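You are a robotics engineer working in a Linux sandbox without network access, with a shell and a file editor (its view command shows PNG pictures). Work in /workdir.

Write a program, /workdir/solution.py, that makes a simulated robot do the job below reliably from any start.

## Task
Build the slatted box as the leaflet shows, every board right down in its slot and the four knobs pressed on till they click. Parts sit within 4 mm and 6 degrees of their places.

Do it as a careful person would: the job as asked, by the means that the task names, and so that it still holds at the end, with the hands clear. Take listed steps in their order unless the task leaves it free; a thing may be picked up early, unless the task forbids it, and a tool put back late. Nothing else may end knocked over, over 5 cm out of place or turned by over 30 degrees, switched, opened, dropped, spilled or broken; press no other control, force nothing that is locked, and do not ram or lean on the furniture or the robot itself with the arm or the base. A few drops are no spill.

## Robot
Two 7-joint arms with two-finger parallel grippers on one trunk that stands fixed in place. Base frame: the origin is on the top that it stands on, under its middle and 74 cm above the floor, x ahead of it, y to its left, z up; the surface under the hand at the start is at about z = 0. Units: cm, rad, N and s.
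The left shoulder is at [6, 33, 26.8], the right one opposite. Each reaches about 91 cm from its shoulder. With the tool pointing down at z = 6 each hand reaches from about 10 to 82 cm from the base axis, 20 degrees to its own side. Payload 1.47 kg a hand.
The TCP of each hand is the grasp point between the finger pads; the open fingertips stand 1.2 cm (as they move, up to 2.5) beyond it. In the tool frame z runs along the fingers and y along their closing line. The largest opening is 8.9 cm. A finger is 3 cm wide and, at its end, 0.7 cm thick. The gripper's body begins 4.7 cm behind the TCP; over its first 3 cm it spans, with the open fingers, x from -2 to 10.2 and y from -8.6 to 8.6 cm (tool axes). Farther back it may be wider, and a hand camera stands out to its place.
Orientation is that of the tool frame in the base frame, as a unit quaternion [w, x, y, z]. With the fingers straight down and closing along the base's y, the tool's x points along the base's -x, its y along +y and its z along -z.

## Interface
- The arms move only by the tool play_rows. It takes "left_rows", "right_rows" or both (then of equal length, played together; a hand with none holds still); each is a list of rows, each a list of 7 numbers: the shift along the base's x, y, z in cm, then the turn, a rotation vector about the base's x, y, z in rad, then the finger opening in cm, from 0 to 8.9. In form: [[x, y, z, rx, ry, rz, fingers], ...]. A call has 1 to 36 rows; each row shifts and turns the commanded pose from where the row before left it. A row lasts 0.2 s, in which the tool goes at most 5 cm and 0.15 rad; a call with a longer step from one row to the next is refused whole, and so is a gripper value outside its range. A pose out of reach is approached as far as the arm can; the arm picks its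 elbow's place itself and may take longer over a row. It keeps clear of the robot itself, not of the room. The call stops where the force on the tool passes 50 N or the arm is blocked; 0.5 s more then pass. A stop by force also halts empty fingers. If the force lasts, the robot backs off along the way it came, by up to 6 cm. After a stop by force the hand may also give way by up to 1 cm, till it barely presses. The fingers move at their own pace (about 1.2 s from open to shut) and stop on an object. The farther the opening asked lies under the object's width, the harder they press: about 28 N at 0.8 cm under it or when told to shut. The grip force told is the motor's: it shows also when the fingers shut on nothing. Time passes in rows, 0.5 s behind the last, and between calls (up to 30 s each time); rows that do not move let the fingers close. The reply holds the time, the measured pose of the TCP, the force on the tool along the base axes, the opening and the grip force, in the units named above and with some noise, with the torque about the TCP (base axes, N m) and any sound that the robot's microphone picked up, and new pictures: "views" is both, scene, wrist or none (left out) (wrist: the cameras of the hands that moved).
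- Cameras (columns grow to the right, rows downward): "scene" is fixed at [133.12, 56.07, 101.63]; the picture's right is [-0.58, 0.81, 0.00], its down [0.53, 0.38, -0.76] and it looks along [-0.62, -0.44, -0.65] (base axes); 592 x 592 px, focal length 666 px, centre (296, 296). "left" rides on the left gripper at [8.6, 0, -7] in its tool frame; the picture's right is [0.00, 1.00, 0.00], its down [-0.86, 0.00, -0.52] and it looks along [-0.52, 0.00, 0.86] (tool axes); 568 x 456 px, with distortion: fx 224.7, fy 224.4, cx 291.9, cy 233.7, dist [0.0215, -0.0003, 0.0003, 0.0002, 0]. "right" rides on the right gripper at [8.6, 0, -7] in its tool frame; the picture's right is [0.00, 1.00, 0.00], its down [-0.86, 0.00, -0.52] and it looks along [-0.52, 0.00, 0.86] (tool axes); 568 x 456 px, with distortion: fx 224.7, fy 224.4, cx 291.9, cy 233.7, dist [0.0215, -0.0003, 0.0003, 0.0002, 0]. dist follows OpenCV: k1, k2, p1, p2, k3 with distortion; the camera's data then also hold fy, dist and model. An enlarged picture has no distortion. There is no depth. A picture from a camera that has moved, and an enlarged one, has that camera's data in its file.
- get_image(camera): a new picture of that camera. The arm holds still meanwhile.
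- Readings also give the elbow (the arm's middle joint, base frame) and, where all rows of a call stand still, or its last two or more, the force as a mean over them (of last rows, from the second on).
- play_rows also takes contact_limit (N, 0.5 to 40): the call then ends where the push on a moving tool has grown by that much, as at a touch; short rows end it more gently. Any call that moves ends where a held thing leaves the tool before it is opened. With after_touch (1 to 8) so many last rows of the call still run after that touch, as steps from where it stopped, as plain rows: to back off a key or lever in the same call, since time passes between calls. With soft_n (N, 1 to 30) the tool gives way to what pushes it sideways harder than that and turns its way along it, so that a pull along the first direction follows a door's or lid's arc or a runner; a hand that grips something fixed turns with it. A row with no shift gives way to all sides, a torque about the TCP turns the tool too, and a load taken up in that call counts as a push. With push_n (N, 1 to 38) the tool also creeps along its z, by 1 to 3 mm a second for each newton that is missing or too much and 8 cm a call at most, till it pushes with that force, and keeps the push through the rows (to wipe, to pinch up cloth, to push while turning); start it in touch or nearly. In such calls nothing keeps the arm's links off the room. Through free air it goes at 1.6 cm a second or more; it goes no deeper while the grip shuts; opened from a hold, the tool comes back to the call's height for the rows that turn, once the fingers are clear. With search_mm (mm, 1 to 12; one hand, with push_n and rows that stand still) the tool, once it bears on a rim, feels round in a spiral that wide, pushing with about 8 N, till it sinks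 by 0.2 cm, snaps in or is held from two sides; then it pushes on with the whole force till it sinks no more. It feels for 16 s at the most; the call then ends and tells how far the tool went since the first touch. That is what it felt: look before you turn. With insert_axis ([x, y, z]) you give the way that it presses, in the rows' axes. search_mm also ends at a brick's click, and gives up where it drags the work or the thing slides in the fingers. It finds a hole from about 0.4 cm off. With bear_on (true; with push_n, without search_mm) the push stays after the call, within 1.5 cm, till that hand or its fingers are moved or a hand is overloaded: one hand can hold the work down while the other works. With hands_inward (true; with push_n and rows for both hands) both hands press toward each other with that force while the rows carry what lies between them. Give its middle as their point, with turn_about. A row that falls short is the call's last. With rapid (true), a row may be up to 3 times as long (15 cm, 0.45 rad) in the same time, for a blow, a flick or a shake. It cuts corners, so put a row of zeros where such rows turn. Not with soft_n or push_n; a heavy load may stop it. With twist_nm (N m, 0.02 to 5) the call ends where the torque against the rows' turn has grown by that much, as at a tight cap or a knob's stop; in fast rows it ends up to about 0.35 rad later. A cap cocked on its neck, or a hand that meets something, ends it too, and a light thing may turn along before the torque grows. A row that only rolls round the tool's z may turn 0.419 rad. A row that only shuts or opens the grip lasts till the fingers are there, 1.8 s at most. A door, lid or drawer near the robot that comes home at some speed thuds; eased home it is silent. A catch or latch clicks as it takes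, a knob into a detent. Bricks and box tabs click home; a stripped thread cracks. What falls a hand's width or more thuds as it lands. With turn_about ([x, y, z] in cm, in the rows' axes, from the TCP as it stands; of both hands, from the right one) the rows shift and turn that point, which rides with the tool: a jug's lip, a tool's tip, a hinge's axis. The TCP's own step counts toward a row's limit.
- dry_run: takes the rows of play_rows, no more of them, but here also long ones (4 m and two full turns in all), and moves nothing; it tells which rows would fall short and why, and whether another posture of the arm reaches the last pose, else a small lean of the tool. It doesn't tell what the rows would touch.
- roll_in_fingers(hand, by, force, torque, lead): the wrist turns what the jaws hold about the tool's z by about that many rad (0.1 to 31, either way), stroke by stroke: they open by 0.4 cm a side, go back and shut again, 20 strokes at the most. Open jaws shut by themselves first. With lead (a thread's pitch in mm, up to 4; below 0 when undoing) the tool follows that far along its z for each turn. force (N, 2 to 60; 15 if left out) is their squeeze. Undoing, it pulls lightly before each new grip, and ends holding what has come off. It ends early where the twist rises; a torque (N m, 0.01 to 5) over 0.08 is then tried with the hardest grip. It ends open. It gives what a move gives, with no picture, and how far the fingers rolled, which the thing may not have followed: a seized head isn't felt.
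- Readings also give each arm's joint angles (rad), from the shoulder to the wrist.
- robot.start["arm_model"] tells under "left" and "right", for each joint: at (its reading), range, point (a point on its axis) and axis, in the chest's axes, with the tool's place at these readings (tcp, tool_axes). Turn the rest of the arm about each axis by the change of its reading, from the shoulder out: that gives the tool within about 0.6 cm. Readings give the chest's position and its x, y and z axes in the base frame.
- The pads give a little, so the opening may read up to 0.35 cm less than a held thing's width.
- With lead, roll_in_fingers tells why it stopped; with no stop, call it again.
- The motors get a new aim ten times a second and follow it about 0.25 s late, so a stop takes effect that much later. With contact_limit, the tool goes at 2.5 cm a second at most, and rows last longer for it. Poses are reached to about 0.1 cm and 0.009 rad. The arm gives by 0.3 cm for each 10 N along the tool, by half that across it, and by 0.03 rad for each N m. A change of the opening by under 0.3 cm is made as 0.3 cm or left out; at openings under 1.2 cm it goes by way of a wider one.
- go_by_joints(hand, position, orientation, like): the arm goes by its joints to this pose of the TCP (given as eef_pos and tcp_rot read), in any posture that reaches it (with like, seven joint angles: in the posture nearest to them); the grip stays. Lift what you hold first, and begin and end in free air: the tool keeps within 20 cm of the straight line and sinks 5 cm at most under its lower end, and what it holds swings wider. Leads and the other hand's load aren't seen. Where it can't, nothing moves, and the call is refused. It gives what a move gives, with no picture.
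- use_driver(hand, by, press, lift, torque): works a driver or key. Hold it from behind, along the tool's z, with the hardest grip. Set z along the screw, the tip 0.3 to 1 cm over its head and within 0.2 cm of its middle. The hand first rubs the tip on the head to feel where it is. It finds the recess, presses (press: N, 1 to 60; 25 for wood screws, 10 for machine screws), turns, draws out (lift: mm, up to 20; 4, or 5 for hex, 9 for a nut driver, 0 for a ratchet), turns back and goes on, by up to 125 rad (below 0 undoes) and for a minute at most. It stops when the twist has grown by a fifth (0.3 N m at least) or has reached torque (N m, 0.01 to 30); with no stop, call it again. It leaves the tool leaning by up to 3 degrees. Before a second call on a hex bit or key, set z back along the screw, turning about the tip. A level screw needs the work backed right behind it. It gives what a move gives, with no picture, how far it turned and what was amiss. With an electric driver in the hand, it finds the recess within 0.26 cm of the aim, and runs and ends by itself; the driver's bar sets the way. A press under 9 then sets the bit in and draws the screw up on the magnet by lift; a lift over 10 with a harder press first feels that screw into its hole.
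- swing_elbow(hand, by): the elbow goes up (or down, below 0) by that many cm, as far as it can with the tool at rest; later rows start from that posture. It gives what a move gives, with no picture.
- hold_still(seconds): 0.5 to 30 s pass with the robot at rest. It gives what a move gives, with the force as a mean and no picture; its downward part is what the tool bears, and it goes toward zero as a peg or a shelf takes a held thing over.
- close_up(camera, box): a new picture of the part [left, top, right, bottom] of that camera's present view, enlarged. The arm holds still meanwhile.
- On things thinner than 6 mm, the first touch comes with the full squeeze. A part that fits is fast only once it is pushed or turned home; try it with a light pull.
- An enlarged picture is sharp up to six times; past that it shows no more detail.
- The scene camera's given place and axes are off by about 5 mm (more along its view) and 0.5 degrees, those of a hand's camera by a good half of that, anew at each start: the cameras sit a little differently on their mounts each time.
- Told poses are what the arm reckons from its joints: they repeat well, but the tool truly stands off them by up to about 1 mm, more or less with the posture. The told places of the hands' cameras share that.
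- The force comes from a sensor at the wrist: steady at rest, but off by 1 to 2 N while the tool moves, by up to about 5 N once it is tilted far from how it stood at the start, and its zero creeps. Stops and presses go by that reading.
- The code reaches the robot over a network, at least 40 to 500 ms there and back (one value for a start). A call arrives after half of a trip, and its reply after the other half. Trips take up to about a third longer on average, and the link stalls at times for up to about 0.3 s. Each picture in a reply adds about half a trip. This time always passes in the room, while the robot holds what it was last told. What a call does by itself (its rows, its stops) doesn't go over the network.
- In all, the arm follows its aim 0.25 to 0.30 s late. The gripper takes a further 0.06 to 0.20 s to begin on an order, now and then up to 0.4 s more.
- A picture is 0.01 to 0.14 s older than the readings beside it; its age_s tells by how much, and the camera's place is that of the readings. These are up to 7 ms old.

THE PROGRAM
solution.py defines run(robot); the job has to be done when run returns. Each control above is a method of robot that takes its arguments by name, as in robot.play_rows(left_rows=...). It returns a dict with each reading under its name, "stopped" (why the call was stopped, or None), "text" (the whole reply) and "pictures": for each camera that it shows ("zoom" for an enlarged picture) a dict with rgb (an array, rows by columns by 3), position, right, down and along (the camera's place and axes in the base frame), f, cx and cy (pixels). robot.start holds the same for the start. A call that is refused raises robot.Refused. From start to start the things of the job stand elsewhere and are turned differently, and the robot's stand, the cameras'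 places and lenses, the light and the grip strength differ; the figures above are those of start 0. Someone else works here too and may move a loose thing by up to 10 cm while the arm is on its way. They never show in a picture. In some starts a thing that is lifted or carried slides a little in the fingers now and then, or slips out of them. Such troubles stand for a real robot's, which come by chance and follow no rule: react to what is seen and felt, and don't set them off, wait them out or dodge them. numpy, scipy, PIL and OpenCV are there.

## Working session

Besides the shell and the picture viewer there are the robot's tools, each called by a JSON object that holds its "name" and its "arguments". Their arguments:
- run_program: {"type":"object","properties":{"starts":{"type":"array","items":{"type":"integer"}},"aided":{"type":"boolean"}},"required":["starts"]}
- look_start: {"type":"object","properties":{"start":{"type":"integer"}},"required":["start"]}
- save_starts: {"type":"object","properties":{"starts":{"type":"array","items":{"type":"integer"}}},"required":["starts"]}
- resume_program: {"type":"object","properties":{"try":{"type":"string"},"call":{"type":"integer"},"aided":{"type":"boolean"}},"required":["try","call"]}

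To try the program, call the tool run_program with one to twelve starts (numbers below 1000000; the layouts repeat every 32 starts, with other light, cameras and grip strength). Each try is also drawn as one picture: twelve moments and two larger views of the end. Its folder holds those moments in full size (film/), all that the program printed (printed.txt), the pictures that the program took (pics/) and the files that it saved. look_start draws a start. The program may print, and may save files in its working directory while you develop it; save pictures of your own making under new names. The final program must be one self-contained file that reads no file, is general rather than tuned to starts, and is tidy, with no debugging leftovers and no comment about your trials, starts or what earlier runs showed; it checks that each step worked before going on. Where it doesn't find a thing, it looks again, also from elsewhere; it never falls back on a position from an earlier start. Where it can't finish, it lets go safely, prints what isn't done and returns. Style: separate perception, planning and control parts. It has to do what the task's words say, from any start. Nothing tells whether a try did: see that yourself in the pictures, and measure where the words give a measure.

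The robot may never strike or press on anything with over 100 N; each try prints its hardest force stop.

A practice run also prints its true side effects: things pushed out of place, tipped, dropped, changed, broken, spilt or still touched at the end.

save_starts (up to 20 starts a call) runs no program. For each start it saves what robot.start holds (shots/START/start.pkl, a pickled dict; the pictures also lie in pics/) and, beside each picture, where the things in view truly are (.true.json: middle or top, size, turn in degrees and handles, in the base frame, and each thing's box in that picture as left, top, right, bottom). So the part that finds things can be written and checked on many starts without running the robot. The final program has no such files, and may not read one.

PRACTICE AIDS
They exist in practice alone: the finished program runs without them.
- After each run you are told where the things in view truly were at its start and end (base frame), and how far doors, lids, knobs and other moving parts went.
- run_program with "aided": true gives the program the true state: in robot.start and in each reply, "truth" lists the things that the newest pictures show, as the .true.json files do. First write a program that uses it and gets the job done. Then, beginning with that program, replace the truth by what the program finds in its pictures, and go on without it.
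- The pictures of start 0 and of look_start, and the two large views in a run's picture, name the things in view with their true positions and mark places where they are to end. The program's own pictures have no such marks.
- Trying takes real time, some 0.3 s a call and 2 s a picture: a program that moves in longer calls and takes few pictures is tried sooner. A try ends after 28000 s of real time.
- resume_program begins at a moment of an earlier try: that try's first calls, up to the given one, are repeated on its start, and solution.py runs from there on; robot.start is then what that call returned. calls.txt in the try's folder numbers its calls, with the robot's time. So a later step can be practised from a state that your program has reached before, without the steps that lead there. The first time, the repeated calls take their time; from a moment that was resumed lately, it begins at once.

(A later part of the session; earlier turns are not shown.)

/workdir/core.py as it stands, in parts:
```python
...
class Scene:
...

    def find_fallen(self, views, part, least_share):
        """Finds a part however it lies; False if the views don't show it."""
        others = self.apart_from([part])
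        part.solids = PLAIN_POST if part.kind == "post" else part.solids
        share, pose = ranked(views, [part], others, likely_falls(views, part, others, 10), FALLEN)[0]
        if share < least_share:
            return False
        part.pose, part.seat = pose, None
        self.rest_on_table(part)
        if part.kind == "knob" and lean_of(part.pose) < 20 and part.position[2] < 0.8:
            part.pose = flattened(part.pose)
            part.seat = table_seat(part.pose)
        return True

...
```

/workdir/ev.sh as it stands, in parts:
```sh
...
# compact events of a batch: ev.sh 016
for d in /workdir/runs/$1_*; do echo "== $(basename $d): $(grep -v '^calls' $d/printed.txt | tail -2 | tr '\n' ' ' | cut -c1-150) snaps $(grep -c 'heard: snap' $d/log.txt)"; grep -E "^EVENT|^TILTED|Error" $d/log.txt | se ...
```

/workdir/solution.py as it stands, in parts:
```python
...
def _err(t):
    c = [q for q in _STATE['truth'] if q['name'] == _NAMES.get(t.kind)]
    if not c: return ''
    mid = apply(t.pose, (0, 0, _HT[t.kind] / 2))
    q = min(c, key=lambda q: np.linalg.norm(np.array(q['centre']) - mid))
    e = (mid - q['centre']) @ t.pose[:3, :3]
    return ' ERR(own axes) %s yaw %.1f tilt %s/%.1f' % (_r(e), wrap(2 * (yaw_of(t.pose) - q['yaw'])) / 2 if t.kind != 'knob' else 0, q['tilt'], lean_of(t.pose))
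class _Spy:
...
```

{"name": "run_program", "arguments": {"starts": [1,5,9,13,22,27], "aided": true}}

```text
start 1: the program ran to its end; ended at 806 s after 383 calls; force stops 0; side effects: none; picture: runs/019_start1/film.png
truly, at the start (base frame, cm): mortised floor board middle [50.0, -1.4, 0.9], turned 89.0 degrees; corner post middle [62.5, 35.3, 6.8], turned -151.0 degrees; corner post middle [59.5, 40.8, 6.8], turned 119.0 degrees; corner post middle [54.1, 37.8, 6.8], turned -151.0 degrees; corner post middle [57.0, 32.3, 6.8], turned -61.0 degrees; side slat middle [60.1, -27.6, 2.8], turned 80.0 degrees; side slat middle [68.4, -29.1, 2.8], turned 80.0 degrees; side slat middle [64.3, -28.3, 2.8], turned 80.0 degrees; side slat middle [56.0, -26.8, 2.8], turned 80.0 degrees; end board middle [57.1, 17.3, 5.4], turned -177.0 degrees; end board middle [56.6, 25.9, 5.4], turned -177.0 degrees; divider board middle [56.9, 21.6, 5.4], turned -177.0 degrees; post knob middle [37.5, -48.4, 1.2], turned 86.0 degrees; post knob middle [44.0, -40.0, 1.2], turned -4.0 degrees; post knob middle [50.0, -36.8, 1.2], turned -86.0 degrees; post knob middle [49.5, -21.3, 1.2], turned -113.0 degrees
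truly, at the end (base frame, cm): mortised floor board middle [50.0, -1.4, 0.9], turned 89.0 degrees; corner post middle [62.5, 35.3, 6.8], turned -151.0 degrees; corner post middle [59.5, 40.7, 6.8], turned -61.0 degrees; corner post middle [54.1, 37.8, 6.8], turned -151.0 degrees; corner post middle [57.0, 32.4, 6.8], turned -61.0 degrees; side slat middle [60.2, -27.7, 2.8], turned -100.0 degrees; side slat middle [68.4, -29.1, 2.8], turned 80.0 degrees; side slat middle [64.3, -28.3, 2.8], turned 80.0 degrees; side slat middle [56.0, -26.8, 2.8], turned 80.0 degrees; end board middle [57.1, 17.3, 5.4], turned -177.0 degrees; end board middle [56.7, 25.8, 5.4], turned -177.0 degrees; divider board middle [49.9, -1.4, 5.2], turned 179.0 degrees; post knob middle [44.0, -40.0, 1.2], turned -4.0 degrees; post knob middle [50.0, -36.8, 1.2], turned -86.0 degrees; post knob middle [49.5, -21.3, 1.2], turned -113.0 degrees; post holder middle [58.3, 36.6, 1.1], turned 119.0 degrees
OK green slat
OK end board
OK post
OK divider
FAIL knob no plan
calls 383 real 931 cpu 107

start 5: the program ran to its end; ended at 530 s after 238 calls; force stops 0; side effects: none; picture: runs/019_start5/film.png
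truly, at the start (base frame, cm): mortised floor board middle [50.1, -7.5, 0.9], turned 89.0 degrees; corner post middle [54.6, 25.3, 6.8], turned 170.0 degrees; corner post middle [55.6, 31.4, 6.8], turned 80.0 degrees; corner post middle [49.5, 32.4, 6.8], turned 170.0 degrees; corner post middle [48.4, 26.3, 6.8], turned -100.0 degrees; side slat middle [56.1, -39.6, 2.8], turned 93.0 degrees; side slat middle [64.5, -39.2, 2.8], turned 93.0 degrees; side slat middle [60.3, -39.4, 2.8], turned 93.0 degrees; side slat middle [51.9, -39.8, 2.8], turned 93.0 degrees; end board middle [44.5, 10.8, 5.4], turned 180.0 degrees; end board middle [44.6, 19.4, 5.4], turned 180.0 degrees; divider board middle [44.6, 15.1, 5.4], turned 180.0 degrees; post knob middle [31.9, -58.9, 1.2], turned 145.0 degrees; post knob middle [39.7, -39.3, 1.2], turned -156.0 degrees; post knob middle [23.1, -27.5, 1.2], turned -146.0 degrees; post knob middle [34.3, -25.9, 1.2], turned -9.0 degrees
truly, at the end (base frame, cm): mortised floor board middle [50.1, -7.5, 0.9], turned 89.0 degrees; corner post middle [54.6, 25.3, 6.8], turned 170.0 degrees; corner post middle [55.6, 31.4, 6.8], turned 80.0 degrees; corner post middle [49.6, 32.4, 6.8], turned -10.0 degrees; corner post middle [48.4, 26.3, 6.8], turned -100.0 degrees; side slat middle [58.7, -21.3, 1.4], turned -173.0 degrees; side slat middle [64.5, -39.2, 2.8], turned 93.0 degrees; side slat middle [60.3, -39.4, 2.8], turned 93.0 degrees; side slat middle [51.9, -39.8, 2.8], turned 93.0 degrees; end board middle [44.5, 10.8, 5.4], turned 180.0 degrees; end board middle [44.6, 19.4, 5.4], turned 180.0 degrees; divider board middle [50.1, -7.5, 5.2], turned 180.0 degrees; post knob middle [39.7, -39.3, 1.2], turned -156.0 degrees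; post knob middle [23.1, -27.5, 1.2], turned -146.0 degrees; post knob middle [34.3, -25.9, 1.2], turned -9.0 degrees; slat holder middle [58.2, -39.5, 1.2], turned 93.0 degrees
FAIL green slat no plan
OK end board
OK post
OK divider
FAIL knob no plan
calls 238 real 687 cpu 89

start 9: the program ran to its end; ended at 755 s after 302 calls; force stops 0; side effects: none; picture: runs/019_start9/film.png
truly, at the start (base frame, cm): mortised floor board middle [51.2, -4.8, 0.9], turned 164.0 degrees; corner post middle [58.2, 31.6, 6.8], turned 174.0 degrees; corner post middle [58.9, 37.8, 6.8], turned 84.0 degrees; corner post middle [52.7, 38.5, 6.8], turned 174.0 degrees; corner post middle [52.1, 32.3, 6.8], turned -96.0 degrees; side slat middle [57.3, -37.5, 2.8], turned 96.0 degrees; side slat middle [65.7, -36.5, 2.8], turned 96.0 degrees; side slat middle [61.5, -37.0, 2.8], turned 96.0 degrees; side slat middle [53.1, -37.9, 2.8], turned 96.0 degrees; end board middle [43.8, 14.0, 5.4], turned -175.0 degrees; end board middle [43.0, 22.6, 5.4], turned -175.0 degrees; divider board middle [43.4, 18.3, 5.4], turned -175.0 degrees; post knob middle [37.6, -43.6, 1.2], turned 86.0 degrees; post knob middle [46.1, -35.0, 1.2], turned -7.0 degrees; post knob middle [34.7, -36.0, 1.2], turned 141.0 degrees; post knob middle [40.1, -22.5, 1.2], turned -167.0 degrees
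truly, at the end (base frame, cm): mortised floor board middle [51.2, -4.8, 0.9], turned 164.0 degrees; corner post middle [58.2, 31.6, 6.8], turned 174.0 degrees; corner post middle [58.9, 37.8, 6.8], turned 84.0 degrees; corner post middle [52.8, 38.4, 6.8], turned -7.0 degrees; corner post middle [52.1, 32.3, 6.8], turned -96.0 degrees; side slat middle [57.4, -37.4, 2.8], turned 96.0 degrees; side slat middle [65.7, -36.5, 2.8], turned 96.0 degrees; side slat middle [61.5, -37.0, 2.8], turned 97.0 degrees; side slat middle [53.2, -37.9, 2.8], turned 96.0 degrees; end board middle [43.8, 13.9, 5.4], turned 5.0 degrees; end board middle [43.0, 22.6, 5.4], turned -175.0 degrees; divider board middle [43.3, 18.3, 5.4], turned -175.0 degrees; post knob middle [37.6, -43.6, 1.2], turned 86.0 degrees; post knob middle [46.1, -35.0, 1.2], turned -7.0 degrees; post knob middle [34.7, -36.0, 1.2], turned 141.0 degrees; post knob middle [62.0, -2.2, 3.0], turned -165.0 degrees
OK green slat
OK end board
OK post
OK divider
FAIL knob no plan
calls 302 real 870 cpu 86

start 13: the program ran to its end; ended at 551 s after 262 calls; force stops 0; side effects: none; picture: runs/019_start13/film.png
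truly, at the start (base frame, cm): mortised floor board middle [50.9, -5.9, 0.9], turned 4.0 degrees; corner post middle [42.3, 21.0, 6.8], turned 172.0 degrees; corner post middle [43.2, 27.1, 6.8], turned 82.0 degrees; corner post middle [37.0, 28.0, 6.8], turned 172.0 degrees; corner post middle [36.1, 21.9, 6.8], turned -98.0 degrees; side slat middle [57.2, -29.5, 2.8], turned 85.0 degrees; side slat middle [65.6, -30.2, 2.8], turned 85.0 degrees; side slat middle [61.4, -29.8, 2.8], turned 85.0 degrees; side slat middle [53.1, -29.1, 2.8], turned 85.0 degrees; end board middle [57.7, 11.3, 5.4], turned 166.0 degrees; end board middle [59.9, 19.6, 5.4], turned 166.0 degrees; divider board middle [58.8, 15.4, 5.4], turned 166.0 degrees; post knob middle [44.6, -27.1, 1.2], turned 58.0 degrees; post knob middle [37.6, -39.0, 1.2], turned -64.0 degrees; post knob middle [34.9, -32.1, 1.2], turned -125.0 degrees; post knob middle [38.9, -19.7, 1.2], turned 166.0 degrees
truly, at the end (base frame, cm): mortised floor board middle [50.9, -5.9, 0.9], turned 4.0 degrees; corner post middle [42.3, 21.0, 6.8], turned 172.0 degrees; corner post middle [43.2, 27.1, 6.8], turned 82.0 degrees; corner post middle [37.0, 28.0, 6.8], turned 172.0 degrees; corner post middle [36.1, 21.9, 6.8], turned -98.0 degrees; side slat middle [51.2, -0.8, 2.2], turned 15.0 degrees; side slat middle [65.6, -30.2, 2.8], turned 85.0 degrees; side slat middle [61.4, -29.8, 2.8], turned 85.0 degrees; side slat middle [53.1, -29.1, 2.8], turned 85.0 degrees; end board middle [57.7, 11.3, 5.4], turned 166.0 degrees; end board middle [65.9, -0.6, 1.7], turned 65.0 degrees; divider board middle [51.6, 3.6, 2.3], turned 137.0 degrees; post knob middle [44.6, -27.1, 1.2], turned 58.0 degrees; post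 knob middle [37.6, -39.0, 1.2], turned -64.0 degrees; post knob middle [44.1, 12.2, 1.2], turned 117.0 degrees; post knob middle [38.9, -19.7, 1.2], turned 166.0 degrees
FAIL green slat no plan
FAIL end board no plan
OK post
FAIL divider no plan
OK knob
calls 262 real 654 cpu 92

start 22: the program ran to its end; ended at 505 s after 241 calls; force stops 0; side effects: none; picture: runs/019_start22/film.png
truly, at the start (base frame, cm): mortised floor board middle [51.7, 0.2, 0.9], turned 64.0 degrees; corner post middle [48.2, 36.4, 6.8], turned 141.0 degrees; corner post middle [52.1, 41.3, 6.8], turned 51.0 degrees; corner post middle [47.2, 45.1, 6.8], turned 141.0 degrees; corner post middle [43.4, 40.3, 6.8], turned -129.0 degrees; side slat middle [59.2, -30.8, 2.8], turned 104.0 degrees; side slat middle [67.4, -28.7, 2.8], turned 104.0 degrees; side slat middle [63.3, -29.7, 2.8], turned 104.0 degrees; side slat middle [55.2, -31.8, 2.8], turned 104.0 degrees; end board middle [65.0, 22.6, 5.4], turned -164.0 degrees; end board middle [62.7, 30.9, 5.4], turned -164.0 degrees; divider board middle [63.8, 26.8, 5.4], turned -164.0 degrees; post knob middle [48.9, -45.2, 1.2], turned 169.0 degrees; post knob middle [43.3, -34.1, 1.2], turned -160.0 degrees; post knob middle [38.1, -23.3, 1.2], turned 146.0 degrees; post knob middle [48.3, -23.2, 1.2], turned 11.0 degrees
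truly, at the end (base frame, cm): mortised floor board middle [51.7, 0.2, 0.9], turned 64.0 degrees; corner post middle [48.2, 36.4, 6.8], turned 141.0 degrees; corner post middle [52.1, 41.3, 6.8], turned 51.0 degrees; corner post middle [50.8, 12.5, 6.4], turned -26.0 degrees; corner post middle [43.4, 40.3, 6.8], turned -129.0 degrees; side slat middle [59.3, -30.8, 2.8], turned -76.0 degrees; side slat middle [67.4, -28.7, 2.8], turned 104.0 degrees; side slat middle [63.3, -29.7, 2.8], turned 104.0 degrees; side slat middle [55.2, -31.8, 2.8], turned 104.0 degrees; end board middle [65.0, 23.0, 5.4], turned -164.0 degrees; end board middle [62.7, 30.9, 5.4], turned -164.0 degrees; divider board middle [58.5, 16.1, 1.6], turned 157.0 degrees; post knob middle [48.9, -45.2, 1.2], turned 169.0 degrees; post knob middle [43.3, -34.1, 1.2], turned -160.0 degrees; post knob middle [36.0, -18.1, 1.2], turned -132.0 degrees; post knob middle [48.3, -23.2, 1.2], turned 11.0 degrees
OK green slat
OK end board
OK post
FAIL divider no plan
OK knob
calls 241 real 593 cpu 85

start 27: the program ran to its end; ended at 819 s after 355 calls; force stops 0; side effects: none; picture: runs/019_start27/film.png
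truly, at the start (base frame, cm): mortised floor board middle [52.2, -4.6, 0.9], turned 10.0 degrees; corner post middle [53.2, 38.2, 6.8], turned -144.0 degrees; corner post middle [49.6, 43.2, 6.8], turned 126.0 degrees; corner post middle [44.5, 39.6, 6.8], turned -144.0 degrees; corner post middle [48.1, 34.5, 6.8], turned -54.0 degrees; side slat middle [62.5, -28.8, 2.8], turned 97.0 degrees; side slat middle [70.8, -27.8, 2.8], turned 97.0 degrees; side slat middle [66.6, -28.3, 2.8], turned 97.0 degrees; side slat middle [58.3, -29.3, 2.8], turned 97.0 degrees; end board middle [53.1, 17.6, 5.4], turned 143.0 degrees; end board middle [58.2, 24.6, 5.4], turned 143.0 degrees; divider board middle [55.6, 21.1, 5.4], turned 143.0 degrees; post knob middle [33.5, -43.4, 1.2], turned -39.0 degrees; post knob middle [38.6, -28.4, 1.2], turned 124.0 degrees; post knob middle [41.3, -20.6, 1.2], turned -139.0 degrees; post knob middle [35.3, -22.8, 1.2], turned 145.0 degrees
truly, at the end (base frame, cm): mortised floor board middle [52.2, -4.6, 0.9], turned 10.0 degrees; corner post middle [53.2, 38.2, 6.8], turned -144.0 degrees; corner post middle [49.6, 43.2, 6.8], turned 126.0 degrees; corner post middle [42.7, -12.6, 6.4], turned -172.0 degrees; corner post middle [48.1, 34.5, 6.8], turned -54.0 degrees; side slat middle [62.5, -28.7, 2.8], turned 97.0 degrees; side slat middle [70.8, -27.8, 2.8], turned 97.0 degrees; side slat middle [66.6, -28.3, 2.8], turned 97.0 degrees; side slat middle [58.3, -29.3, 2.8], turned 97.0 degrees; end board middle [52.8, 17.4, 5.4], turned 144.0 degrees; end board middle [58.4, 24.9, 5.4], turned 143.0 degrees; divider board middle [55.6, 21.1, 5.4], turned 144.0 degrees; post knob middle [33.5, -43.4, 1.2], turned -39.0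 degrees; post knob middle [38.6, -28.4, 1.2], turned 124.0 degrees; post knob middle [41.3, -20.6, 1.2], turned -139.0 degrees; post knob middle [46.1, -23.0, 1.2], turned 110.0 degrees
OK green slat
OK end board
OK post
FAIL divider too many
OK knob
calls 355 real 975 cpu 154
```

```bash
cd /workdir; for s in 1 5 9 13 22 27; do echo "== $s"; grep -E "^EVENT" runs/019_start$s/log.txt | grep -v "heard: thud\|left the tool" | sed -e "s/^EVENT //; s/'', //g; s/, ''//g; s/; the commanded pose.*//; s/stopped in row [0-9]* //; s/'//g; s/ERR(own axes)//; s/, /,/g; s/find_fallen/ff/" | cut -c1-140; done
```

```text
== 1
DROP green slat [56.0,2.0,24.0]
#42 misfit [green slat] -> inf
#42 ff green slat -> True [59.5,-1.5,1.8] lean 107   [-0.19,-0.11,0.08] yaw -0.4 tilt 73/106.7 4s
#49 ff green slat -> True [59.4,-1.6,1.8] lean 106   [0.12,0.04,0.01] yaw -0.2 tilt 73/106.2 4s
rescue left green slat rims True tilt 25 roll -16 grasp [-6.0,-2.7,2.3] -> ([3.2,0.0,4.8],0) [60.0,-27.0,1.0] cost 18.0 1s
#74 ff green slat -> True [62.7,-0.3,0.4] lean 89   [-0.08,0.02,0.05] yaw 0.1 tilt 90/88.6 4s
#81 ff green slat -> True [62.9,-0.3,0.4] lean 88   [-0.1,0.04,-0.07] yaw 0.1 tilt 90/87.7 4s
rescue left green slat rims True tilt 20 roll -2 grasp [0.0,2.6,2.3] -> ([5.2,0.0,4.8],0) [60.0,-27.0,1.0] cost 12.9 1s
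OK green slat
DROP end board [52.0,-2.0,25.0]
#135 ff end board -> True [51.9,-1.9,6.5] lean 0   [-0.01,-0.07,0.11] yaw -0.1 tilt 0/0.3 5s
#143 ff end board -> True [51.9,-2.0,6.5] lean 0   [-0.0,-0.03,0.09] yaw 0.2 tilt 0/0.1 5s
rescue left end board rims False tilt -0 roll 0 grasp [0.0,0.0,8.2] -> None [56.0,26.0,1.0] cost 0.2 2s
OK end board
DROP post [56.0,-4.0,25.0]
#180 misfit [post] -> inf
#180 ff post -> True [63.6,0.2,1.3] lean 90   [-0.05,0.15,0.02] yaw 86.7 tilt 90/90.0 3s
#189 ff post -> True [63.5,0.3,1.3] lean 90   [0.03,-0.21,-0.04] yaw -71.0 tilt 90/90.2 3s
rescue right post rims True tilt -0 roll 1 grasp [1.3,-0.0,2.9] -> ([0.0,0.0,10.2],0) [59.0,41.0,1.0] cost 8.8 1s
#215 ff post -> True [55.5,-2.7,3.2] lean 90   [-0.18,-0.12,0.01] yaw -27.1 tilt 90/89.9 3s
#226 ff post -> True [55.6,-2.7,3.2] lean 90   [-0.11,0.15,0.05] yaw -23.8 tilt 90/90.0 3s
rescue right post rims True tilt -0 roll 0 grasp [-1.3,0.0,2.9] -> ([0.0,0.0,10.2],0) [59.0,41.0,1.0] cost 7.6 1s
#249 ff post -> True [66.8,5.3,1.3] lean 90   [0.07,-0.01,-0.0] yaw -0.4 tilt 90/90.0 3s
#259 ff post -> True [66.7,5.4,1.3] lean 90   [0.04,0.14,-0.04] yaw 83.3 tilt 90/90.4 3s
rescue right post rims True tilt 20 roll -0 grasp [1.7,0.0,4.4] -> ([0.0,0.0,10.2],0) [59.0,41.0,1.0] cost 12.7 1s
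OK post
DROP divider [52.0,6.0,25.0]
#311 misfit [divider] -> inf
#311 ff divider -> True [52.5,0.8,2.3] lean 89   [-0.14,0.09,-0.2] yaw -0.1 tilt 90/89.2 3s
#318 ff divider -> True [52.5,0.8,2.3] lean 89   [-0.13,0.1,-0.2] yaw -0.2 tilt 90/89.5 4s
rescue left divider rims True tilt 0 roll -1 grasp [-4.9,1.3,5.2] -> ([0.0,0.0,8.2],0) [50.0,-1.0,1.0] cost 7.6 1s
OK divider
DROP knob [52.0,-1.0,18.0]
#369 ff knob -> True [49.2,-3.5,3.2] lean 113   [0.06,-0.11,-0.21] yaw 0.0 tilt 112/112.6 2s
#380 ff knob -> True [49.3,-3.5,3.1] lean 113   [-0.15,-0.01,-0.08] yaw 0.0 tilt 112/112.5 3s
rescue None 0s
FAIL knob no plan
== 5
DROP green slat [56.0,-17.0,25.0]
#43 ff green slat -> True [58.1,-19.8,2.0] lean 87   [-0.1,-0.04,0.02] yaw -0.3 tilt 95/87.5 4s
#50 ff green slat -> True [58.1,-19.8,2.0] lean 93   [-0.09,0.04,-0.03] yaw -0.2 tilt 95/93.1 5s
rescue None 5s
FAIL green slat no plan
DROP end board [49.0,-11.0,25.0]
#67 misfit [end board] -> inf
#67 ff end board -> True [48.9,-11.8,6.5] lean 0   [0.06,0.01,0.09] yaw 0.6 tilt 0/0.1 5s
#74 ff end board -> True [48.8,-11.8,6.5] lean 0   [0.04,-0.0,0.1] yaw 0.4 tilt 0/0.1 5s
rescue right end board rims False tilt -0 roll -0 grasp [0.0,0.0,8.2] -> None [45.0,11.0,1.0] cost 0.3 2s
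OK end board
DROP post [55.0,-14.0,25.0]
#113 misfit [post] -> inf
#113 ff post -> True [56.8,-27.9,1.6] lean 92   [-0.17,0.04,0.11] yaw 18.6 tilt 94/92.4 3s
#120 ff post -> True [56.9,-27.8,1.7] lean 93   [0.12,-0.02,0.05] yaw 2.1 tilt 94/93.4 3s
rescue right post rims True tilt 3 roll 5 grasp [-1.3,0.0,4.4] -> ([0.0,0.0,9.4],0) [49.0,32.0,1.0] cost 8.3 1s
OK post
DROP divider [47.0,5.0,24.0]
#171 ff divider -> True [47.8,4.0,2.2] lean 89   [0.0,0.04,-0.03] yaw 0.0 tilt 90/89.5 3s
#181 ff divider -> True [47.8,3.9,2.2] lean 90   [-0.03,-0.03,0.06] yaw -0.2 tilt 90/90.4 4s
rescue left divider rims True tilt -21 roll 0 grasp [4.9,1.8,5.2] -> ([0.0,0.0,8.2],0) [50.0,-8.0,1.0] cost 14.2 0s
OK divider
DROP knob [51.0,-10.0,18.0]
#229 ff knob -> True [51.8,-8.9,2.6] lean 133   [-0.0,-0.04,0.64] yaw 0.0 tilt 0/133.1 2s
#236 ff knob -> True [51.9,-9.4,2.9] lean 26   [0.1,0.09,-0.04] yaw 0.0 tilt 0/25.8 3s
rescue None 1s
FAIL knob no plan
== 9
DROP green slat [57.0,-17.0,25.0]
#41 ff green slat -> True [54.3,-19.0,1.2] lean 99   [-0.08,-0.08,0.15] yaw 0.9 tilt 100/98.9 4s
#48 ff green slat -> True [54.4,-18.8,1.3] lean 80   [-0.09,-0.01,0.05] yaw 0.5 tilt 100/80.1 4s
rescue left green slat rims True tilt 26 roll 10 grasp [-3.0,-2.7,2.3] -> ([3.2,0.0,4.8],0) [57.0,-37.0,1.0] cost 17.3 7s
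OK green slat
DROP end board [53.0,3.0,24.0]
#104 ff end board -> True [65.7,6.1,1.3] lean 97   [0.06,0.04,0.11] yaw -0.0 tilt 96/96.6 5s
#114 ff end board -> True [65.6,6.1,1.2] lean 96   [0.1,-0.09,0.01] yaw -0.3 tilt 96/96.2 5s
rescue left end board rims True tilt 24 roll -6 grasp [-0.7,-2.4,2.8] -> ([4.0,0.0,8.2],0) [44.0,14.0,1.0] cost 22.7 1s
OK end board
DROP post [58.0,-3.0,24.0]
#174 ff post -> True [57.2,-11.1,3.1] lean 91   [0.01,-0.04,0.01] yaw -1.8 tilt 90/90.7 3s
#181 ff post -> True [57.2,-11.1,3.1] lean 90   [-0.04,-0.0,-0.01] yaw 1.1 tilt 90/90.0 3s
rescue right post rims True tilt -0 roll 0 grasp [-1.3,0.0,2.9] -> ([0.0,0.0,9.4],0) [53.0,39.0,1.0] cost 7.9 1s
OK post
DROP divider [48.0,5.0,24.0]
#230 ff divider -> True [53.8,7.9,0.4] lean 90   [-0.0,0.03,0.11] yaw -0.4 tilt 90/90.1 3s
#238 ff divider -> True [53.8,7.9,0.5] lean 90   [-0.04,-0.05,0.11] yaw -0.4 tilt 90/89.5 4s
rescue right divider rims True tilt 19 roll 0 grasp [4.9,-1.8,5.2] -> ([-2.0,0.0,8.2],0) [43.0,18.0,1.0] cost 37.7 1s
OK divider
DROP knob [62.0,-3.0,18.0]
#293 misfit [knob] -> inf
#293 ff knob -> True [62.0,-2.1,2.7] lean 19   [-0.06,-0.02,-0.28] yaw 0.0 tilt 0/19.2 2s
#300 ff knob -> True [62.0,-2.2,2.1] lean 179   [0.01,-0.02,0.95] yaw 0.0 tilt 0/178.9 3s
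rescue None 0s
FAIL knob no plan
== 13
DROP green slat [54.0,-3.0,25.0]
#48 misfit [green slat] -> inf
#48 ff green slat -> True [51.9,-3.2,4.2] lean 180   [-0.0,-0.07,-0.05] yaw -0.5 tilt 0/179.6 4s
#58 ff green slat -> True [52.0,-3.1,4.2] lean 180   [0.06,0.03,-0.11] yaw -0.1 tilt 0/179.7 4s
rescue None 0s
FAIL green slat no plan
DROP end board [61.0,-2.0,24.0]
#81 misfit [end board] -> inf
#81 ff end board -> True [65.5,-0.3,1.9] lean 76   [-0.03,0.11,-0.16] yaw -0.5 tilt 76/76.0 5s
#88 ff end board -> True [65.4,-0.4,1.8] lean 76   [0.0,-0.0,-0.13] yaw -0.3 tilt 76/76.3 5s
rescue None 0s
FAIL end board no plan
DROP post [59.0,-7.0,25.0]
#109 misfit [post] -> inf
#109 ff post -> True [64.5,-4.0,3.7] lean 98   [0.15,0.01,0.06] yaw 16.2 tilt 101/98.2 3s
#116 ff post -> False [64.5,-4.0,3.7] lean 98   [0.15,0.01,0.06] yaw 16.2 tilt 101/98.2 4s
#121 ff post -> True [64.3,-4.1,3.7] lean 103   [-0.02,0.04,-0.21] yaw -1.1 tilt 101/102.8 3s
#129 ff post -> False [64.3,-4.1,3.7] lean 103   [-0.02,0.04,-0.21] yaw -1.1 tilt 101/102.8 4s
#135 ff post -> True [64.6,-3.7,4.3] lean 92   [0.75,-0.08,0.36] yaw -34.0 tilt 101/91.5 2s
#146 ff post -> True [64.5,-3.9,3.9] lean 101   [0.04,0.27,0.06] yaw -1.2 tilt 101/101.0 4s
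rescue right post rims True tilt 9 roll 13 grasp [0.0,1.7,2.9] -> ([0.0,0.0,9.4],0) [42.0,21.0,1.0] cost 16.7 1s
#162 refit [post] -> False
#165 seize [post] -> False
#189 find_seated [post,post] -> True
OK post
DROP divider [54.0,3.0,25.0]
#207 ff divider -> True [51.7,3.5,2.1] lean 82   [0.05,-0.18,-0.01] yaw 0.1 tilt 82/82.1 3s
#216 ff divider -> True [51.6,3.5,1.9] lean 82   [0.01,-0.38,0.07] yaw -0.4 tilt 82/82.2 3s
rescue None 0s
FAIL divider no plan
DROP knob [61.0,-12.0,18.0]
#236 misfit [knob] -> inf
#236 ff knob -> True [59.8,-8.9,3.8] lean 88   [0.83,-0.05,0.16] yaw 0.0 tilt 180/88.1 3s
#243 ff knob -> True [59.9,-8.7,4.0] lean 3   [-0.05,-0.07,0.98] yaw 0.0 tilt 180/2.7 3s
rescue right knob rims False tilt 9 roll -3 grasp [0.0,0.0,2.9] -> None [44.0,12.0,0.0] cost 0.6 1s
#260 lower knob short 0.92
OK knob
== 22
DROP green slat [60.0,-26.0,25.0]
#42 ff green slat -> True [56.4,-25.3,2.7] lean 90   [-0.05,-0.06,-0.07] yaw 0.5 tilt 90/90.1 4s
#49 ff green slat -> True [56.3,-25.3,2.6] lean 89   [0.08,0.16,-0.0] yaw 0.3 tilt 90/89.4 4s
rescue right green slat rims True tilt -0 roll 1 grasp [6.0,-2.2,2.3] -> ([-3.2,0.0,5.6],38) [59.0,-31.0,1.0] cost 28.9 2s
#78 t=168 [58.59,-27.77,9.11] the left upper arm leant on something,up to 5 N
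#79 t=172 [58.63,-27.91,6.32] the left upper arm leant on something,up to 24 N
#80 t=173 [58.61,-27.83,6.35] the left upper arm leant on something,up to 20 N
#81 t=176 [58.57,-27.79,24.36] the left upper arm leant on something,up to 14 N
OK green slat
DROP end board [58.0,18.0,24.0]
#95 ff end board -> True [58.1,18.6,4.6] lean 0   [0.15,-0.01,0.02] yaw -0.0 tilt 0/0.3 5s
#102 ff end board -> True [58.0,18.6,4.6] lean 0   [0.11,0.02,0.01] yaw -0.1 tilt 0/0.1 5s
rescue left end board rims False tilt 0 roll -0 grasp [-2.0,0.0,8.2] -> None [63.0,31.0,1.0] cost 1.1 1s
OK end board
DROP post [52.0,-11.0,24.0]
#137 misfit [post] -> inf
#137 ff post -> True [43.9,-14.7,1.4] lean 91   [-0.06,-0.05,-0.03] yaw -21.6 tilt 90/90.5 3s
#145 ff post -> True [43.9,-14.6,1.3] lean 90   [-0.04,-0.05,0.01] yaw 87.7 tilt 90/90.4 3s
rescue right post rims True tilt 20 roll -0 grasp [-1.7,0.0,4.4] -> ([0.0,0.0,10.2],0) [51.0,13.0,1.0] cost 11.5 1s
OK post
DROP divider [58.0,15.0,24.0]
#193 ff divider -> True [58.5,16.2,1.6] lean 75   [-0.0,0.07,0.12] yaw 0.6 tilt 74/75.1 3s
#200 ff divider -> True [58.5,16.1,1.7] lean 73   [-0.02,0.06,0.06] yaw 0.0 tilt 74/73.3 4s
rescue None 0s
FAIL divider no plan
DROP knob [57.0,1.0,18.0]
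#219 misfit [knob] -> inf
#219 ff knob -> True [56.8,1.3,2.7] lean 104   [0.2,0.15,0.08] yaw 0.0 tilt 0/104.1 3s
#226 ff knob -> True [56.8,1.2,2.7] lean 3   [-0.01,-0.07,-0.29] yaw 0.0 tilt 0/2.6 3s
rescue left knob rims False tilt 7 roll 0 grasp [0.0,0.0,2.9] -> None [36.0,-18.0,0.0] cost 11.1 3s
OK knob
== 27
DROP green slat [57.0,-9.0,25.0]
#42 ff green slat -> True [55.1,-5.4,2.2] lean 89   [0.09,-0.02,-0.04] yaw -0.5 tilt 90/89.4 4s
#49 ff green slat -> True [55.1,-5.4,2.2] lean 92   [-0.1,-0.01,0.05] yaw -0.4 tilt 90/92.3 4s
rescue left green slat rims True tilt -0 roll -2 grasp [-6.0,-2.2,2.3] -> ([3.2,0.0,5.1],-20) [62.0,-29.0,1.0] cost 14.1 4s
OK green slat
DROP end board [59.0,6.0,24.0]
#110 ff end board -> True [60.6,11.8,1.7] lean 87   [-0.04,0.02,-0.01] yaw 0.6 tilt 87/87.0 5s
#117 ff end board -> True [60.6,11.8,1.7] lean 87   [-0.01,0.03,-0.04] yaw 0.8 tilt 87/86.9 5s
rescue right end board rims True tilt 8 roll 3 grasp [0.7,-2.4,2.8] -> ([-4.0,0.0,8.2],0) [53.0,18.0,1.0] cost 29.0 1s
#150 lower end board short 1.53
#152 lower end board short 1.54
OK end board
DROP post [52.0,21.0,25.0]
#171 ff post -> True [55.0,20.7,11.3] lean 90   [-0.0,0.01,-0.14] yaw 34.5 tilt 90/90.3 3s
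#178 ff post -> True [55.0,20.7,11.3] lean 90   [0.0,-0.0,-0.15] yaw 89.8 tilt 90/90.0 4s
rescue left post rims True tilt -0 roll 1 grasp [-0.0,-1.3,4.4] -> ([0.0,0.0,9.4],0) [43.0,-13.0,1.0] cost 8.2 1s
OK post
#214 track [divider] -> False
#218 search [divider] -> None
#221 track [divider] -> False
#225 search [divider] -> None
#228 track [divider] -> False
#245 search [divider] -> None
#250 track [divider] -> False
#266 search [divider] -> None
#271 track [divider] -> False
#287 search [divider] -> None
#292 track [divider] -> False
#308 search [divider] -> None
#313 track [divider] -> False
#329 search [divider] -> None
FAIL divider too many
DROP knob [43.0,-14.0,18.0]
#347 ff knob -> True [46.0,-23.0,1.2] lean 0   [-0.03,-0.09,-0.05] yaw 0.0 tilt 0/0.0 3s
#355 ff knob -> True [46.0,-23.0,1.2] lean 0   [-0.01,-0.12,-0.05] yaw 0.0 tilt 0/0.0 2s
OK knob
```

```bash
cd /workdir; ls; wc -l src/*.py; cat build.py edit.py; cat hook.py drop.py q1.py
```

```text
aim.py
build.py
colours.pkl
core.py
drop.py
dv.py
edit.py
ev.sh
exp1.py
exp2.py
geo.py
hook.py
j.py
leaflets.pkl
lib0.py
lib1.py
mont.py
o1.txt
o2.txt
pics
pv.py
q1.py
reach.py
runs
seg.sh
shots
slips.py
solution.py
src
src_v16
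src_v17
src_v18
start0
stats.py
sw.py
t1.py
t10.py
t11.py
t12.py
t13.py
t14.py
t15.py
t16.py
t17.py
t18.py
t19.py
t2.py
t20.py
t3.py
t4.py
t5.py
t6.py
t7.py
t8.py
t9.py
tab.py
tp0.txt
tp1.txt
tplan.py
  171 src/a_geometry.py
  190 src/b_kit.py
  519 src/c_perception.py
  363 src/d_planning.py
  158 src/e_control.py
  404 src/f_job.py
 1805 total
import glob,sys
src=''.join(open(f).read() for f in sorted(glob.glob('/workdir/src/[a-y]_*.py')))
open('/workdir/core.py','w').write(src)
extra=''.join('\n\n'+open(f).read() for f in sys.argv[1:] if f!='-')
if len(sys.argv)>1: open('/workdir/solution.py','w').write(src+extra)
def sub(path, old, new):
    s = open(path).read()
    assert s.count(old) == 1, (path, s.count(old), old)
    open(path, 'w').write(s.replace(old, new))
def between(path, start, end, new):
    s = open(path).read()
    a = s.index(start); b = s.index(end, a) if end else len(s)
    open(path, 'w').write(s[:a] + new + s[b:])
A, B, C, D, E, F = ('src/%s.py' % n for n in ('a_geometry', 'b_kit', 'c_perception', 'd_planning', 'e_control', 'f_job'))
# ---- development hook (not part of the final program)
import pickle as _pk, time as _time, traceback as _tb, zlib as _zl
_LOG = open('log.txt', 'w'); _CALLS = []; _STATE = {'truth': [], 'n': 0}
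def _log(*a):
    print(*a, file=_LOG, flush=True)
def _r(a, n=2): return np.round(np.asarray(a, float), n).tolist()
_NAMES = {'floor': 'mortised floor board', 'post': 'corner post', 'green slat': 'side slat', 'cream slat': 'side slat', 'end board': 'end board', 'divider': 'divider board', 'knob': 'post knob'}
_HT = {'floor': 1.8, 'post': 11.5, 'green slat': 4.6, 'cream slat': 4.6, 'end board': 9.2, 'divider': 9.2, 'knob': 2.3}
def _err(t):
    c = [q for q in _STATE['truth'] if q['name'] == _NAMES.get(t.kind)]
    if not c: return ''
    mid = apply(t.pose, (0, 0, _HT[t.kind] / 2))
    q = min(c, key=lambda q: np.linalg.norm(np.array(q['centre']) - mid))
    e = (mid - q['centre']) @ t.pose[:3, :3]
    return ' ERR(own axes) %s yaw %.1f tilt %s/%.1f' % (_r(e), wrap(2 * (yaw_of(t.pose) - q['yaw'])) / 2 if t.kind != 'knob' else 0, q['tilt'], lean_of(t.pose))
class _Spy:
    def __init__(s, robot): s._r = robot; s.start = robot.start; s.Refused = robot.Refused
    def __getattr__(s, name):
        f = getattr(s._r, name)
        def call(**kw):
            rep = f(**kw); _STATE['n'] += 1
            if rep.get('pictures') and 'truth' in rep: _STATE['truth'] = rep['truth'] + (_STATE['truth'] if kw.get('camera') == 'scene' else [])
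            keep = dict(rep); keep['pictures'] = {k: dict(v, rgb=cv2.imencode('.png', v['rgb'])[1]) for k, v in rep.get('pictures', {}).items()}
            _CALLS.append((name, kw, keep))
            if 'truth' in rep and rep.get('pictures'):
                for q in rep['truth']:
                    if q['tilt'] > 12 and q['name'] != 'leaflet' and not _STATE.get('drops'): _log('TILTED #%d' % _STATE['n'], q['name'], q['centre'], q['yaw'], q['tilt'])
            side = 'left' if 'left_rows' in kw or kw.get('hand') == 'left' else 'right'
            if side + '_eef_pos' in rep:
                rows = np.array(kw.get(side + '_rows', [[0] * 7]))
                extra = [l for l in rep['text'].split('\n') if not l.startswith(('t:', 'left_', 'right_', 'chest', 'left joints', 'right joints', 'truth', 'TRUTH'))]
                _log(' #%d t=%.1f %s %dx%s g%.1f %s -> %s F%s T%s op %.2f/%.0f el%s %s' % (_STATE['n'], rep['t'], side[0], len(rows), _r(rows[:, :3].sum(0)), rows[-1, 6], {k: v for k, v in kw.items() if 'rows' not in k} or '', rep[side + '_eef_pos'], rep[side + '_wrist_force'], rep[side + '_torque'], rep[side + '_opening'], rep[side + '_finger_force'], _r(rep[side + '_elbow'], 0), ' | '.join(extra)[:400].replace("the force on the tool changed by as much as was asked; the commanded pose now lies on the row's line, as far along as the tool got", 'TOUCH')))
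                for l in extra:
                    if 'as much as was asked' not in l and l != 'heard: snap' and not (name == 'swing_elbow' and 'out of reach' in l): _log('EVENT #%d t=%.0f %s %s' % (_STATE['n'], rep['t'], rep[side + '_eef_pos'], l[:150]))
            else: _log(' #%d %s %s' % (_STATE['n'], name, kw))
            return rep
        return call
_fit0, _loc0, _agr0, _nt0, _gt0 = fit, locate, agreement, next_transfer, groove_turn
def fit(views, things, scene, spread, reach=1.0, pivot=None, calibrate=False):
    before = things[0].pose.copy(); _fit0(views, things, scene, spread, reach, pivot, calibrate)
    if spread is FIXED:
        _log('   align', _r(views[0].camera.mount[:3, 3]), _r(np.degrees(step_between(np.eye(4), views[0].camera.mount)[3:])), round(float(_agr0(views, things, scene)), 2))
    elif not _STATE.get('quiet'):
        ref = before if pivot is None else pivot
        d = inverse(ref) @ things[0].pose @ inverse(before) @ ref
        due, met = outline_met(views, things, scene)
        _log('   fit %s(%d)%s moved %s rot %s met %.0f/%.0f=%.2f at %s %.1f%s' % (things[0].kind, len(things), ' in hand' if pivot is not None else '', _r(d[:3, 3]), _r(np.degrees(step_between(np.eye(4), d)[3:])), met, due, met / max(due, 1e-6), _r(things[0].position), yaw_of(things[0].pose), _err(things[0])), *([[_r(outline_met([v], things, scene), 0) for v in views]] if len(views) == 2 else []))
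        if calibrate: _log('   mount', _r(views[0].camera.mount[:3, 3]), _r(np.degrees(step_between(np.eye(4), views[0].camera.mount)[3:])), [round(float(_agr0([v], things, scene)), 2) for v in views])
def locate(views, things, others, count=4):
    res = _loc0(views, things, others, count)
    _log('   locate', things[0].kind, [(round(float(a), 2), _r(p[:2, 3], 1), round(yaw_of(p))) for a, p in res[:6]]); return res
def next_transfer(*a):
    t = _nt0(*a)
    if t: _log('PLAN %s %s %s -> %s tilt %.0f grasp %s cost %.1f' % (t.side, t.part.kind, _r(t.part.position, 1), _r(t.seat.pose[:3, 3], 1), tilt_of(t.grasp.pose), _r(t.grasp.pose[:3, 3], 1), t.cost))
    return t
def groove_turn(view, post, scene):
    r = _gt0(view, post, scene)
    c = [q for q in _STATE['truth'] if q['name'] == 'corner post' and np.linalg.norm(np.array(q['centre'][:2]) - post.position[:2]) < 2]
    _log('   grooves', r, 'yaw', None if r is None else round(wrap(yaw_of(post.pose) + r)), 'truth', [q['yaw'] for q in c]); return r
def _wrap(cls, name, when=lambda r: True):
    f = getattr(cls, name)
    def g(self, *a, **k):
        r = f(self, *a, **k)
        if when(r): _log('%s #%d %s %s -> %s' % ('NOTE' if name == 'misfit' and r < 0.3 or name == 'press_down' and a[1].kind == 'knob' else 'EVENT', _STATE['n'], name, [getattr(x, 'kind', '') for x in a], round(float(r), 2) if isinstance(r, float) else r))
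        return r
    setattr(cls, name, g)
for _n in ('insert', 'put', 'confirm'): _wrap(Builder, _n, lambda r: not r)
for _n in ('search', 'search_knobs', 'press_down'): _wrap(Builder, _n)
for _n in ('track', 'calibrate', 'align'): _wrap(Scene, _n, lambda r: not r)
_wrap(Scene, 'misfit')
_ranked0, _rescue0, _ff0 = ranked, rescue, Scene.find_fallen
def ranked(views, things, others, poses, spread):
    q = _STATE.get('quiet'); _STATE['quiet'] = True; res = _ranked0(views, things, others, poses, spread); _STATE['quiet'] = q
    if spread is FALLEN: _log('   ranked', [(round(float(a), 2), _r(apply(p, (0, 0, things[0].height / 2)), 1), _r(p[:3, 2], 1)) for a, p in res[:4]])
    return res
def rescue(*a):
    t0 = _time.process_time(); t = _rescue0(*a)
    _log('EVENT rescue', t and '%s %s rims %s tilt %.0f roll %.0f grasp %s -> %s %s cost %.1f' % (t.side, t.part.kind, t.grasp.by_rims, tilt_of(t.part.pose @ frame(yaw=t.pick_turn) @ t.grasp.pose), roll_of(t.part.pose @ frame(yaw=t.pick_turn) @ t.grasp.pose), _r(t.grasp.pose[:3, 3], 1), t.handover and (_r(t.handover.grasp.pose[:3, 3], 1), round(tilt_of(t.handover.grasp.pose))), _r(t.seat.pose[:3, 3], 0), t.cost), '%.0fs' % (_time.process_time() - t0))
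    return t
def _ff(self, views, part, share):
    pack = lambda t: (t.kind, t.pose, t.solids is PLAIN_POST)
    _pk.dump(dict(views=[dict(rgb=cv2.imencode('.png', v.rgb.astype(np.uint8))[1], focal=v.focal, centre=v.centre, told=v.told, mount=v.camera.mount, cast=v.camera.cast, blockers=[(b.pose, [s.corners for s in b.solids]) for b in v.blockers]) for v in views], others=[pack(t) for t in self.things if t is not part], part=pack(part), truth=_STATE['truth']), open('hunt%03d.pkl' % _STATE['n'], 'wb'))
    t0 = _time.process_time(); r = _ff0(self, views, part, share)
    _log('EVENT #%d find_fallen %s -> %s %s lean %.0f %s %.0fs' % (_STATE['n'], part.kind, r, _r(part.middle, 1), lean_of(part.pose), _err(part), _time.process_time() - t0)); return r
Scene.find_fallen = _ff
_wrap(Scene, 'find_seated', lambda r: r)
_wrap(Scene, 'refit', lambda r: not r)
_wrap(Builder, 'seize', lambda r: not r)
_lower0 = Builder.lower
def _lower(self, arm, seat, goal, limit):
    r = _lower0(self, arm, seat, goal, limit)
    if abs(r) > 0.4: _log('EVENT #%d lower %s short %.2f' % (_STATE['n'], seat.kind, r))
    return r
Builder.lower = _lower
_run0 = run
def run(robot):
    t0 = _time.time()
    try: _run0(_Spy(robot))
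    except Exception: _log(_tb.format_exc()); print(_tb.format_exc()[-600:])
    finally:
        if not _STATE.get('replay'): _pk.dump((robot.start, _CALLS), open('calls.pkl', 'wb'))
        print('calls', len(_CALLS), 'real', round(_time.time() - t0), 'cpu', round(_time.process_time()))
# ---- development: lets parts fall on purpose, to practise the recovery
def _drop(self, arm, goal, rng):
    poses = sweep(arm.side, arm.aim, goal, 3.5); k = int(rng.integers(1, len(poses) + 1))
    poses = poses[:k + 3] + [poses[:k + 3][-1]] * 3
    rows = [[*step_between(a, b), 0.0 if i < k else 5.0] for i, (a, b) in enumerate(zip([arm.aim, *poses], poses))]
    arm.asked_opening = 5.0
    _log('EVENT DROP', arm.load[0].kind, _r(poses[k][:3, 3], 0))
    arm.take_in(arm.robot.play_rows(**{arm.side + '_rows': np.round(rows, 5).tolist()}))
_take0, _carry0 = Builder.take, Builder.carry_out
def _carry(self, transfer):
    _STATE['transfer'] = transfer; return _carry0(self, transfer)
def _take(self, arm, part, grasp):
    seated = part.seat; _take0(self, arm, part, grasp); t = _STATE['transfer']
    if seated and _STATE['drops'].get(part.kind, 0) > 0:
        _STATE['drops'][part.kind] -= 1
        if _STATE['drops'][part.kind] == 0:
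            turn = best_turn(arm.side, part.kind, grasp, t.seat.pose, t.seat.turns, self.scene.apart_from([part]))[1]
            _drop(self, arm, hover_over(part.kind, t.seat.pose @ frame(yaw=turn) @ grasp.pose), _STATE['rng'])
Builder.take, Builder.carry_out = _take, _carry
_STATE['drops'] = {'none': 0}
_run1 = _run0
def _quick(robot):
    _STATE['rng'] = rng = np.random.default_rng(int(robot.start['pictures']['scene']['rgb'].sum()))
    b = Builder(robot); b.prepare()
    for kind in KINDS(rng):
        _STATE['drops'] = {kind: 1}
        try:
            for _ in range(7):
                fallen = [p for p in b.scene.of_kind(kind) if not p.seat]
                if not fallen and not _STATE['drops'][kind]: _log('EVENT OK', kind); print('OK', kind); break
                t = b.plan(kind)
                if not t: raise Stuck('no plan')
                b.carry_out(t)
            else: raise Stuck('too many')
        except Stuck as e:
            _log('EVENT FAIL', kind, e); print('FAIL', kind, e); b.withdraw()
def _full(robot):
    _STATE['rng'] = rng = np.random.default_rng(int(robot.start['pictures']['scene']['rgb'].sum()))
    _STATE['drops'] = {k: int(rng.integers(1, 1 + len(p))) for k, _, p in STEPS if k in KINDS(np.random.default_rng(int(rng.bit_generator.seed_seq.entropy)))}
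    _run1(robot)
KINDS = lambda rng: ['green slat', 'end board', 'post', 'divider', 'knob']
_run0 = _quick
_rescue1 = rescue
def rescue(things, part, seats):
    return _rescue1(things, part, [s for s in seats if part.kind in ('post', 'divider', 'knob') or s.support.kind != 'floor'])
```

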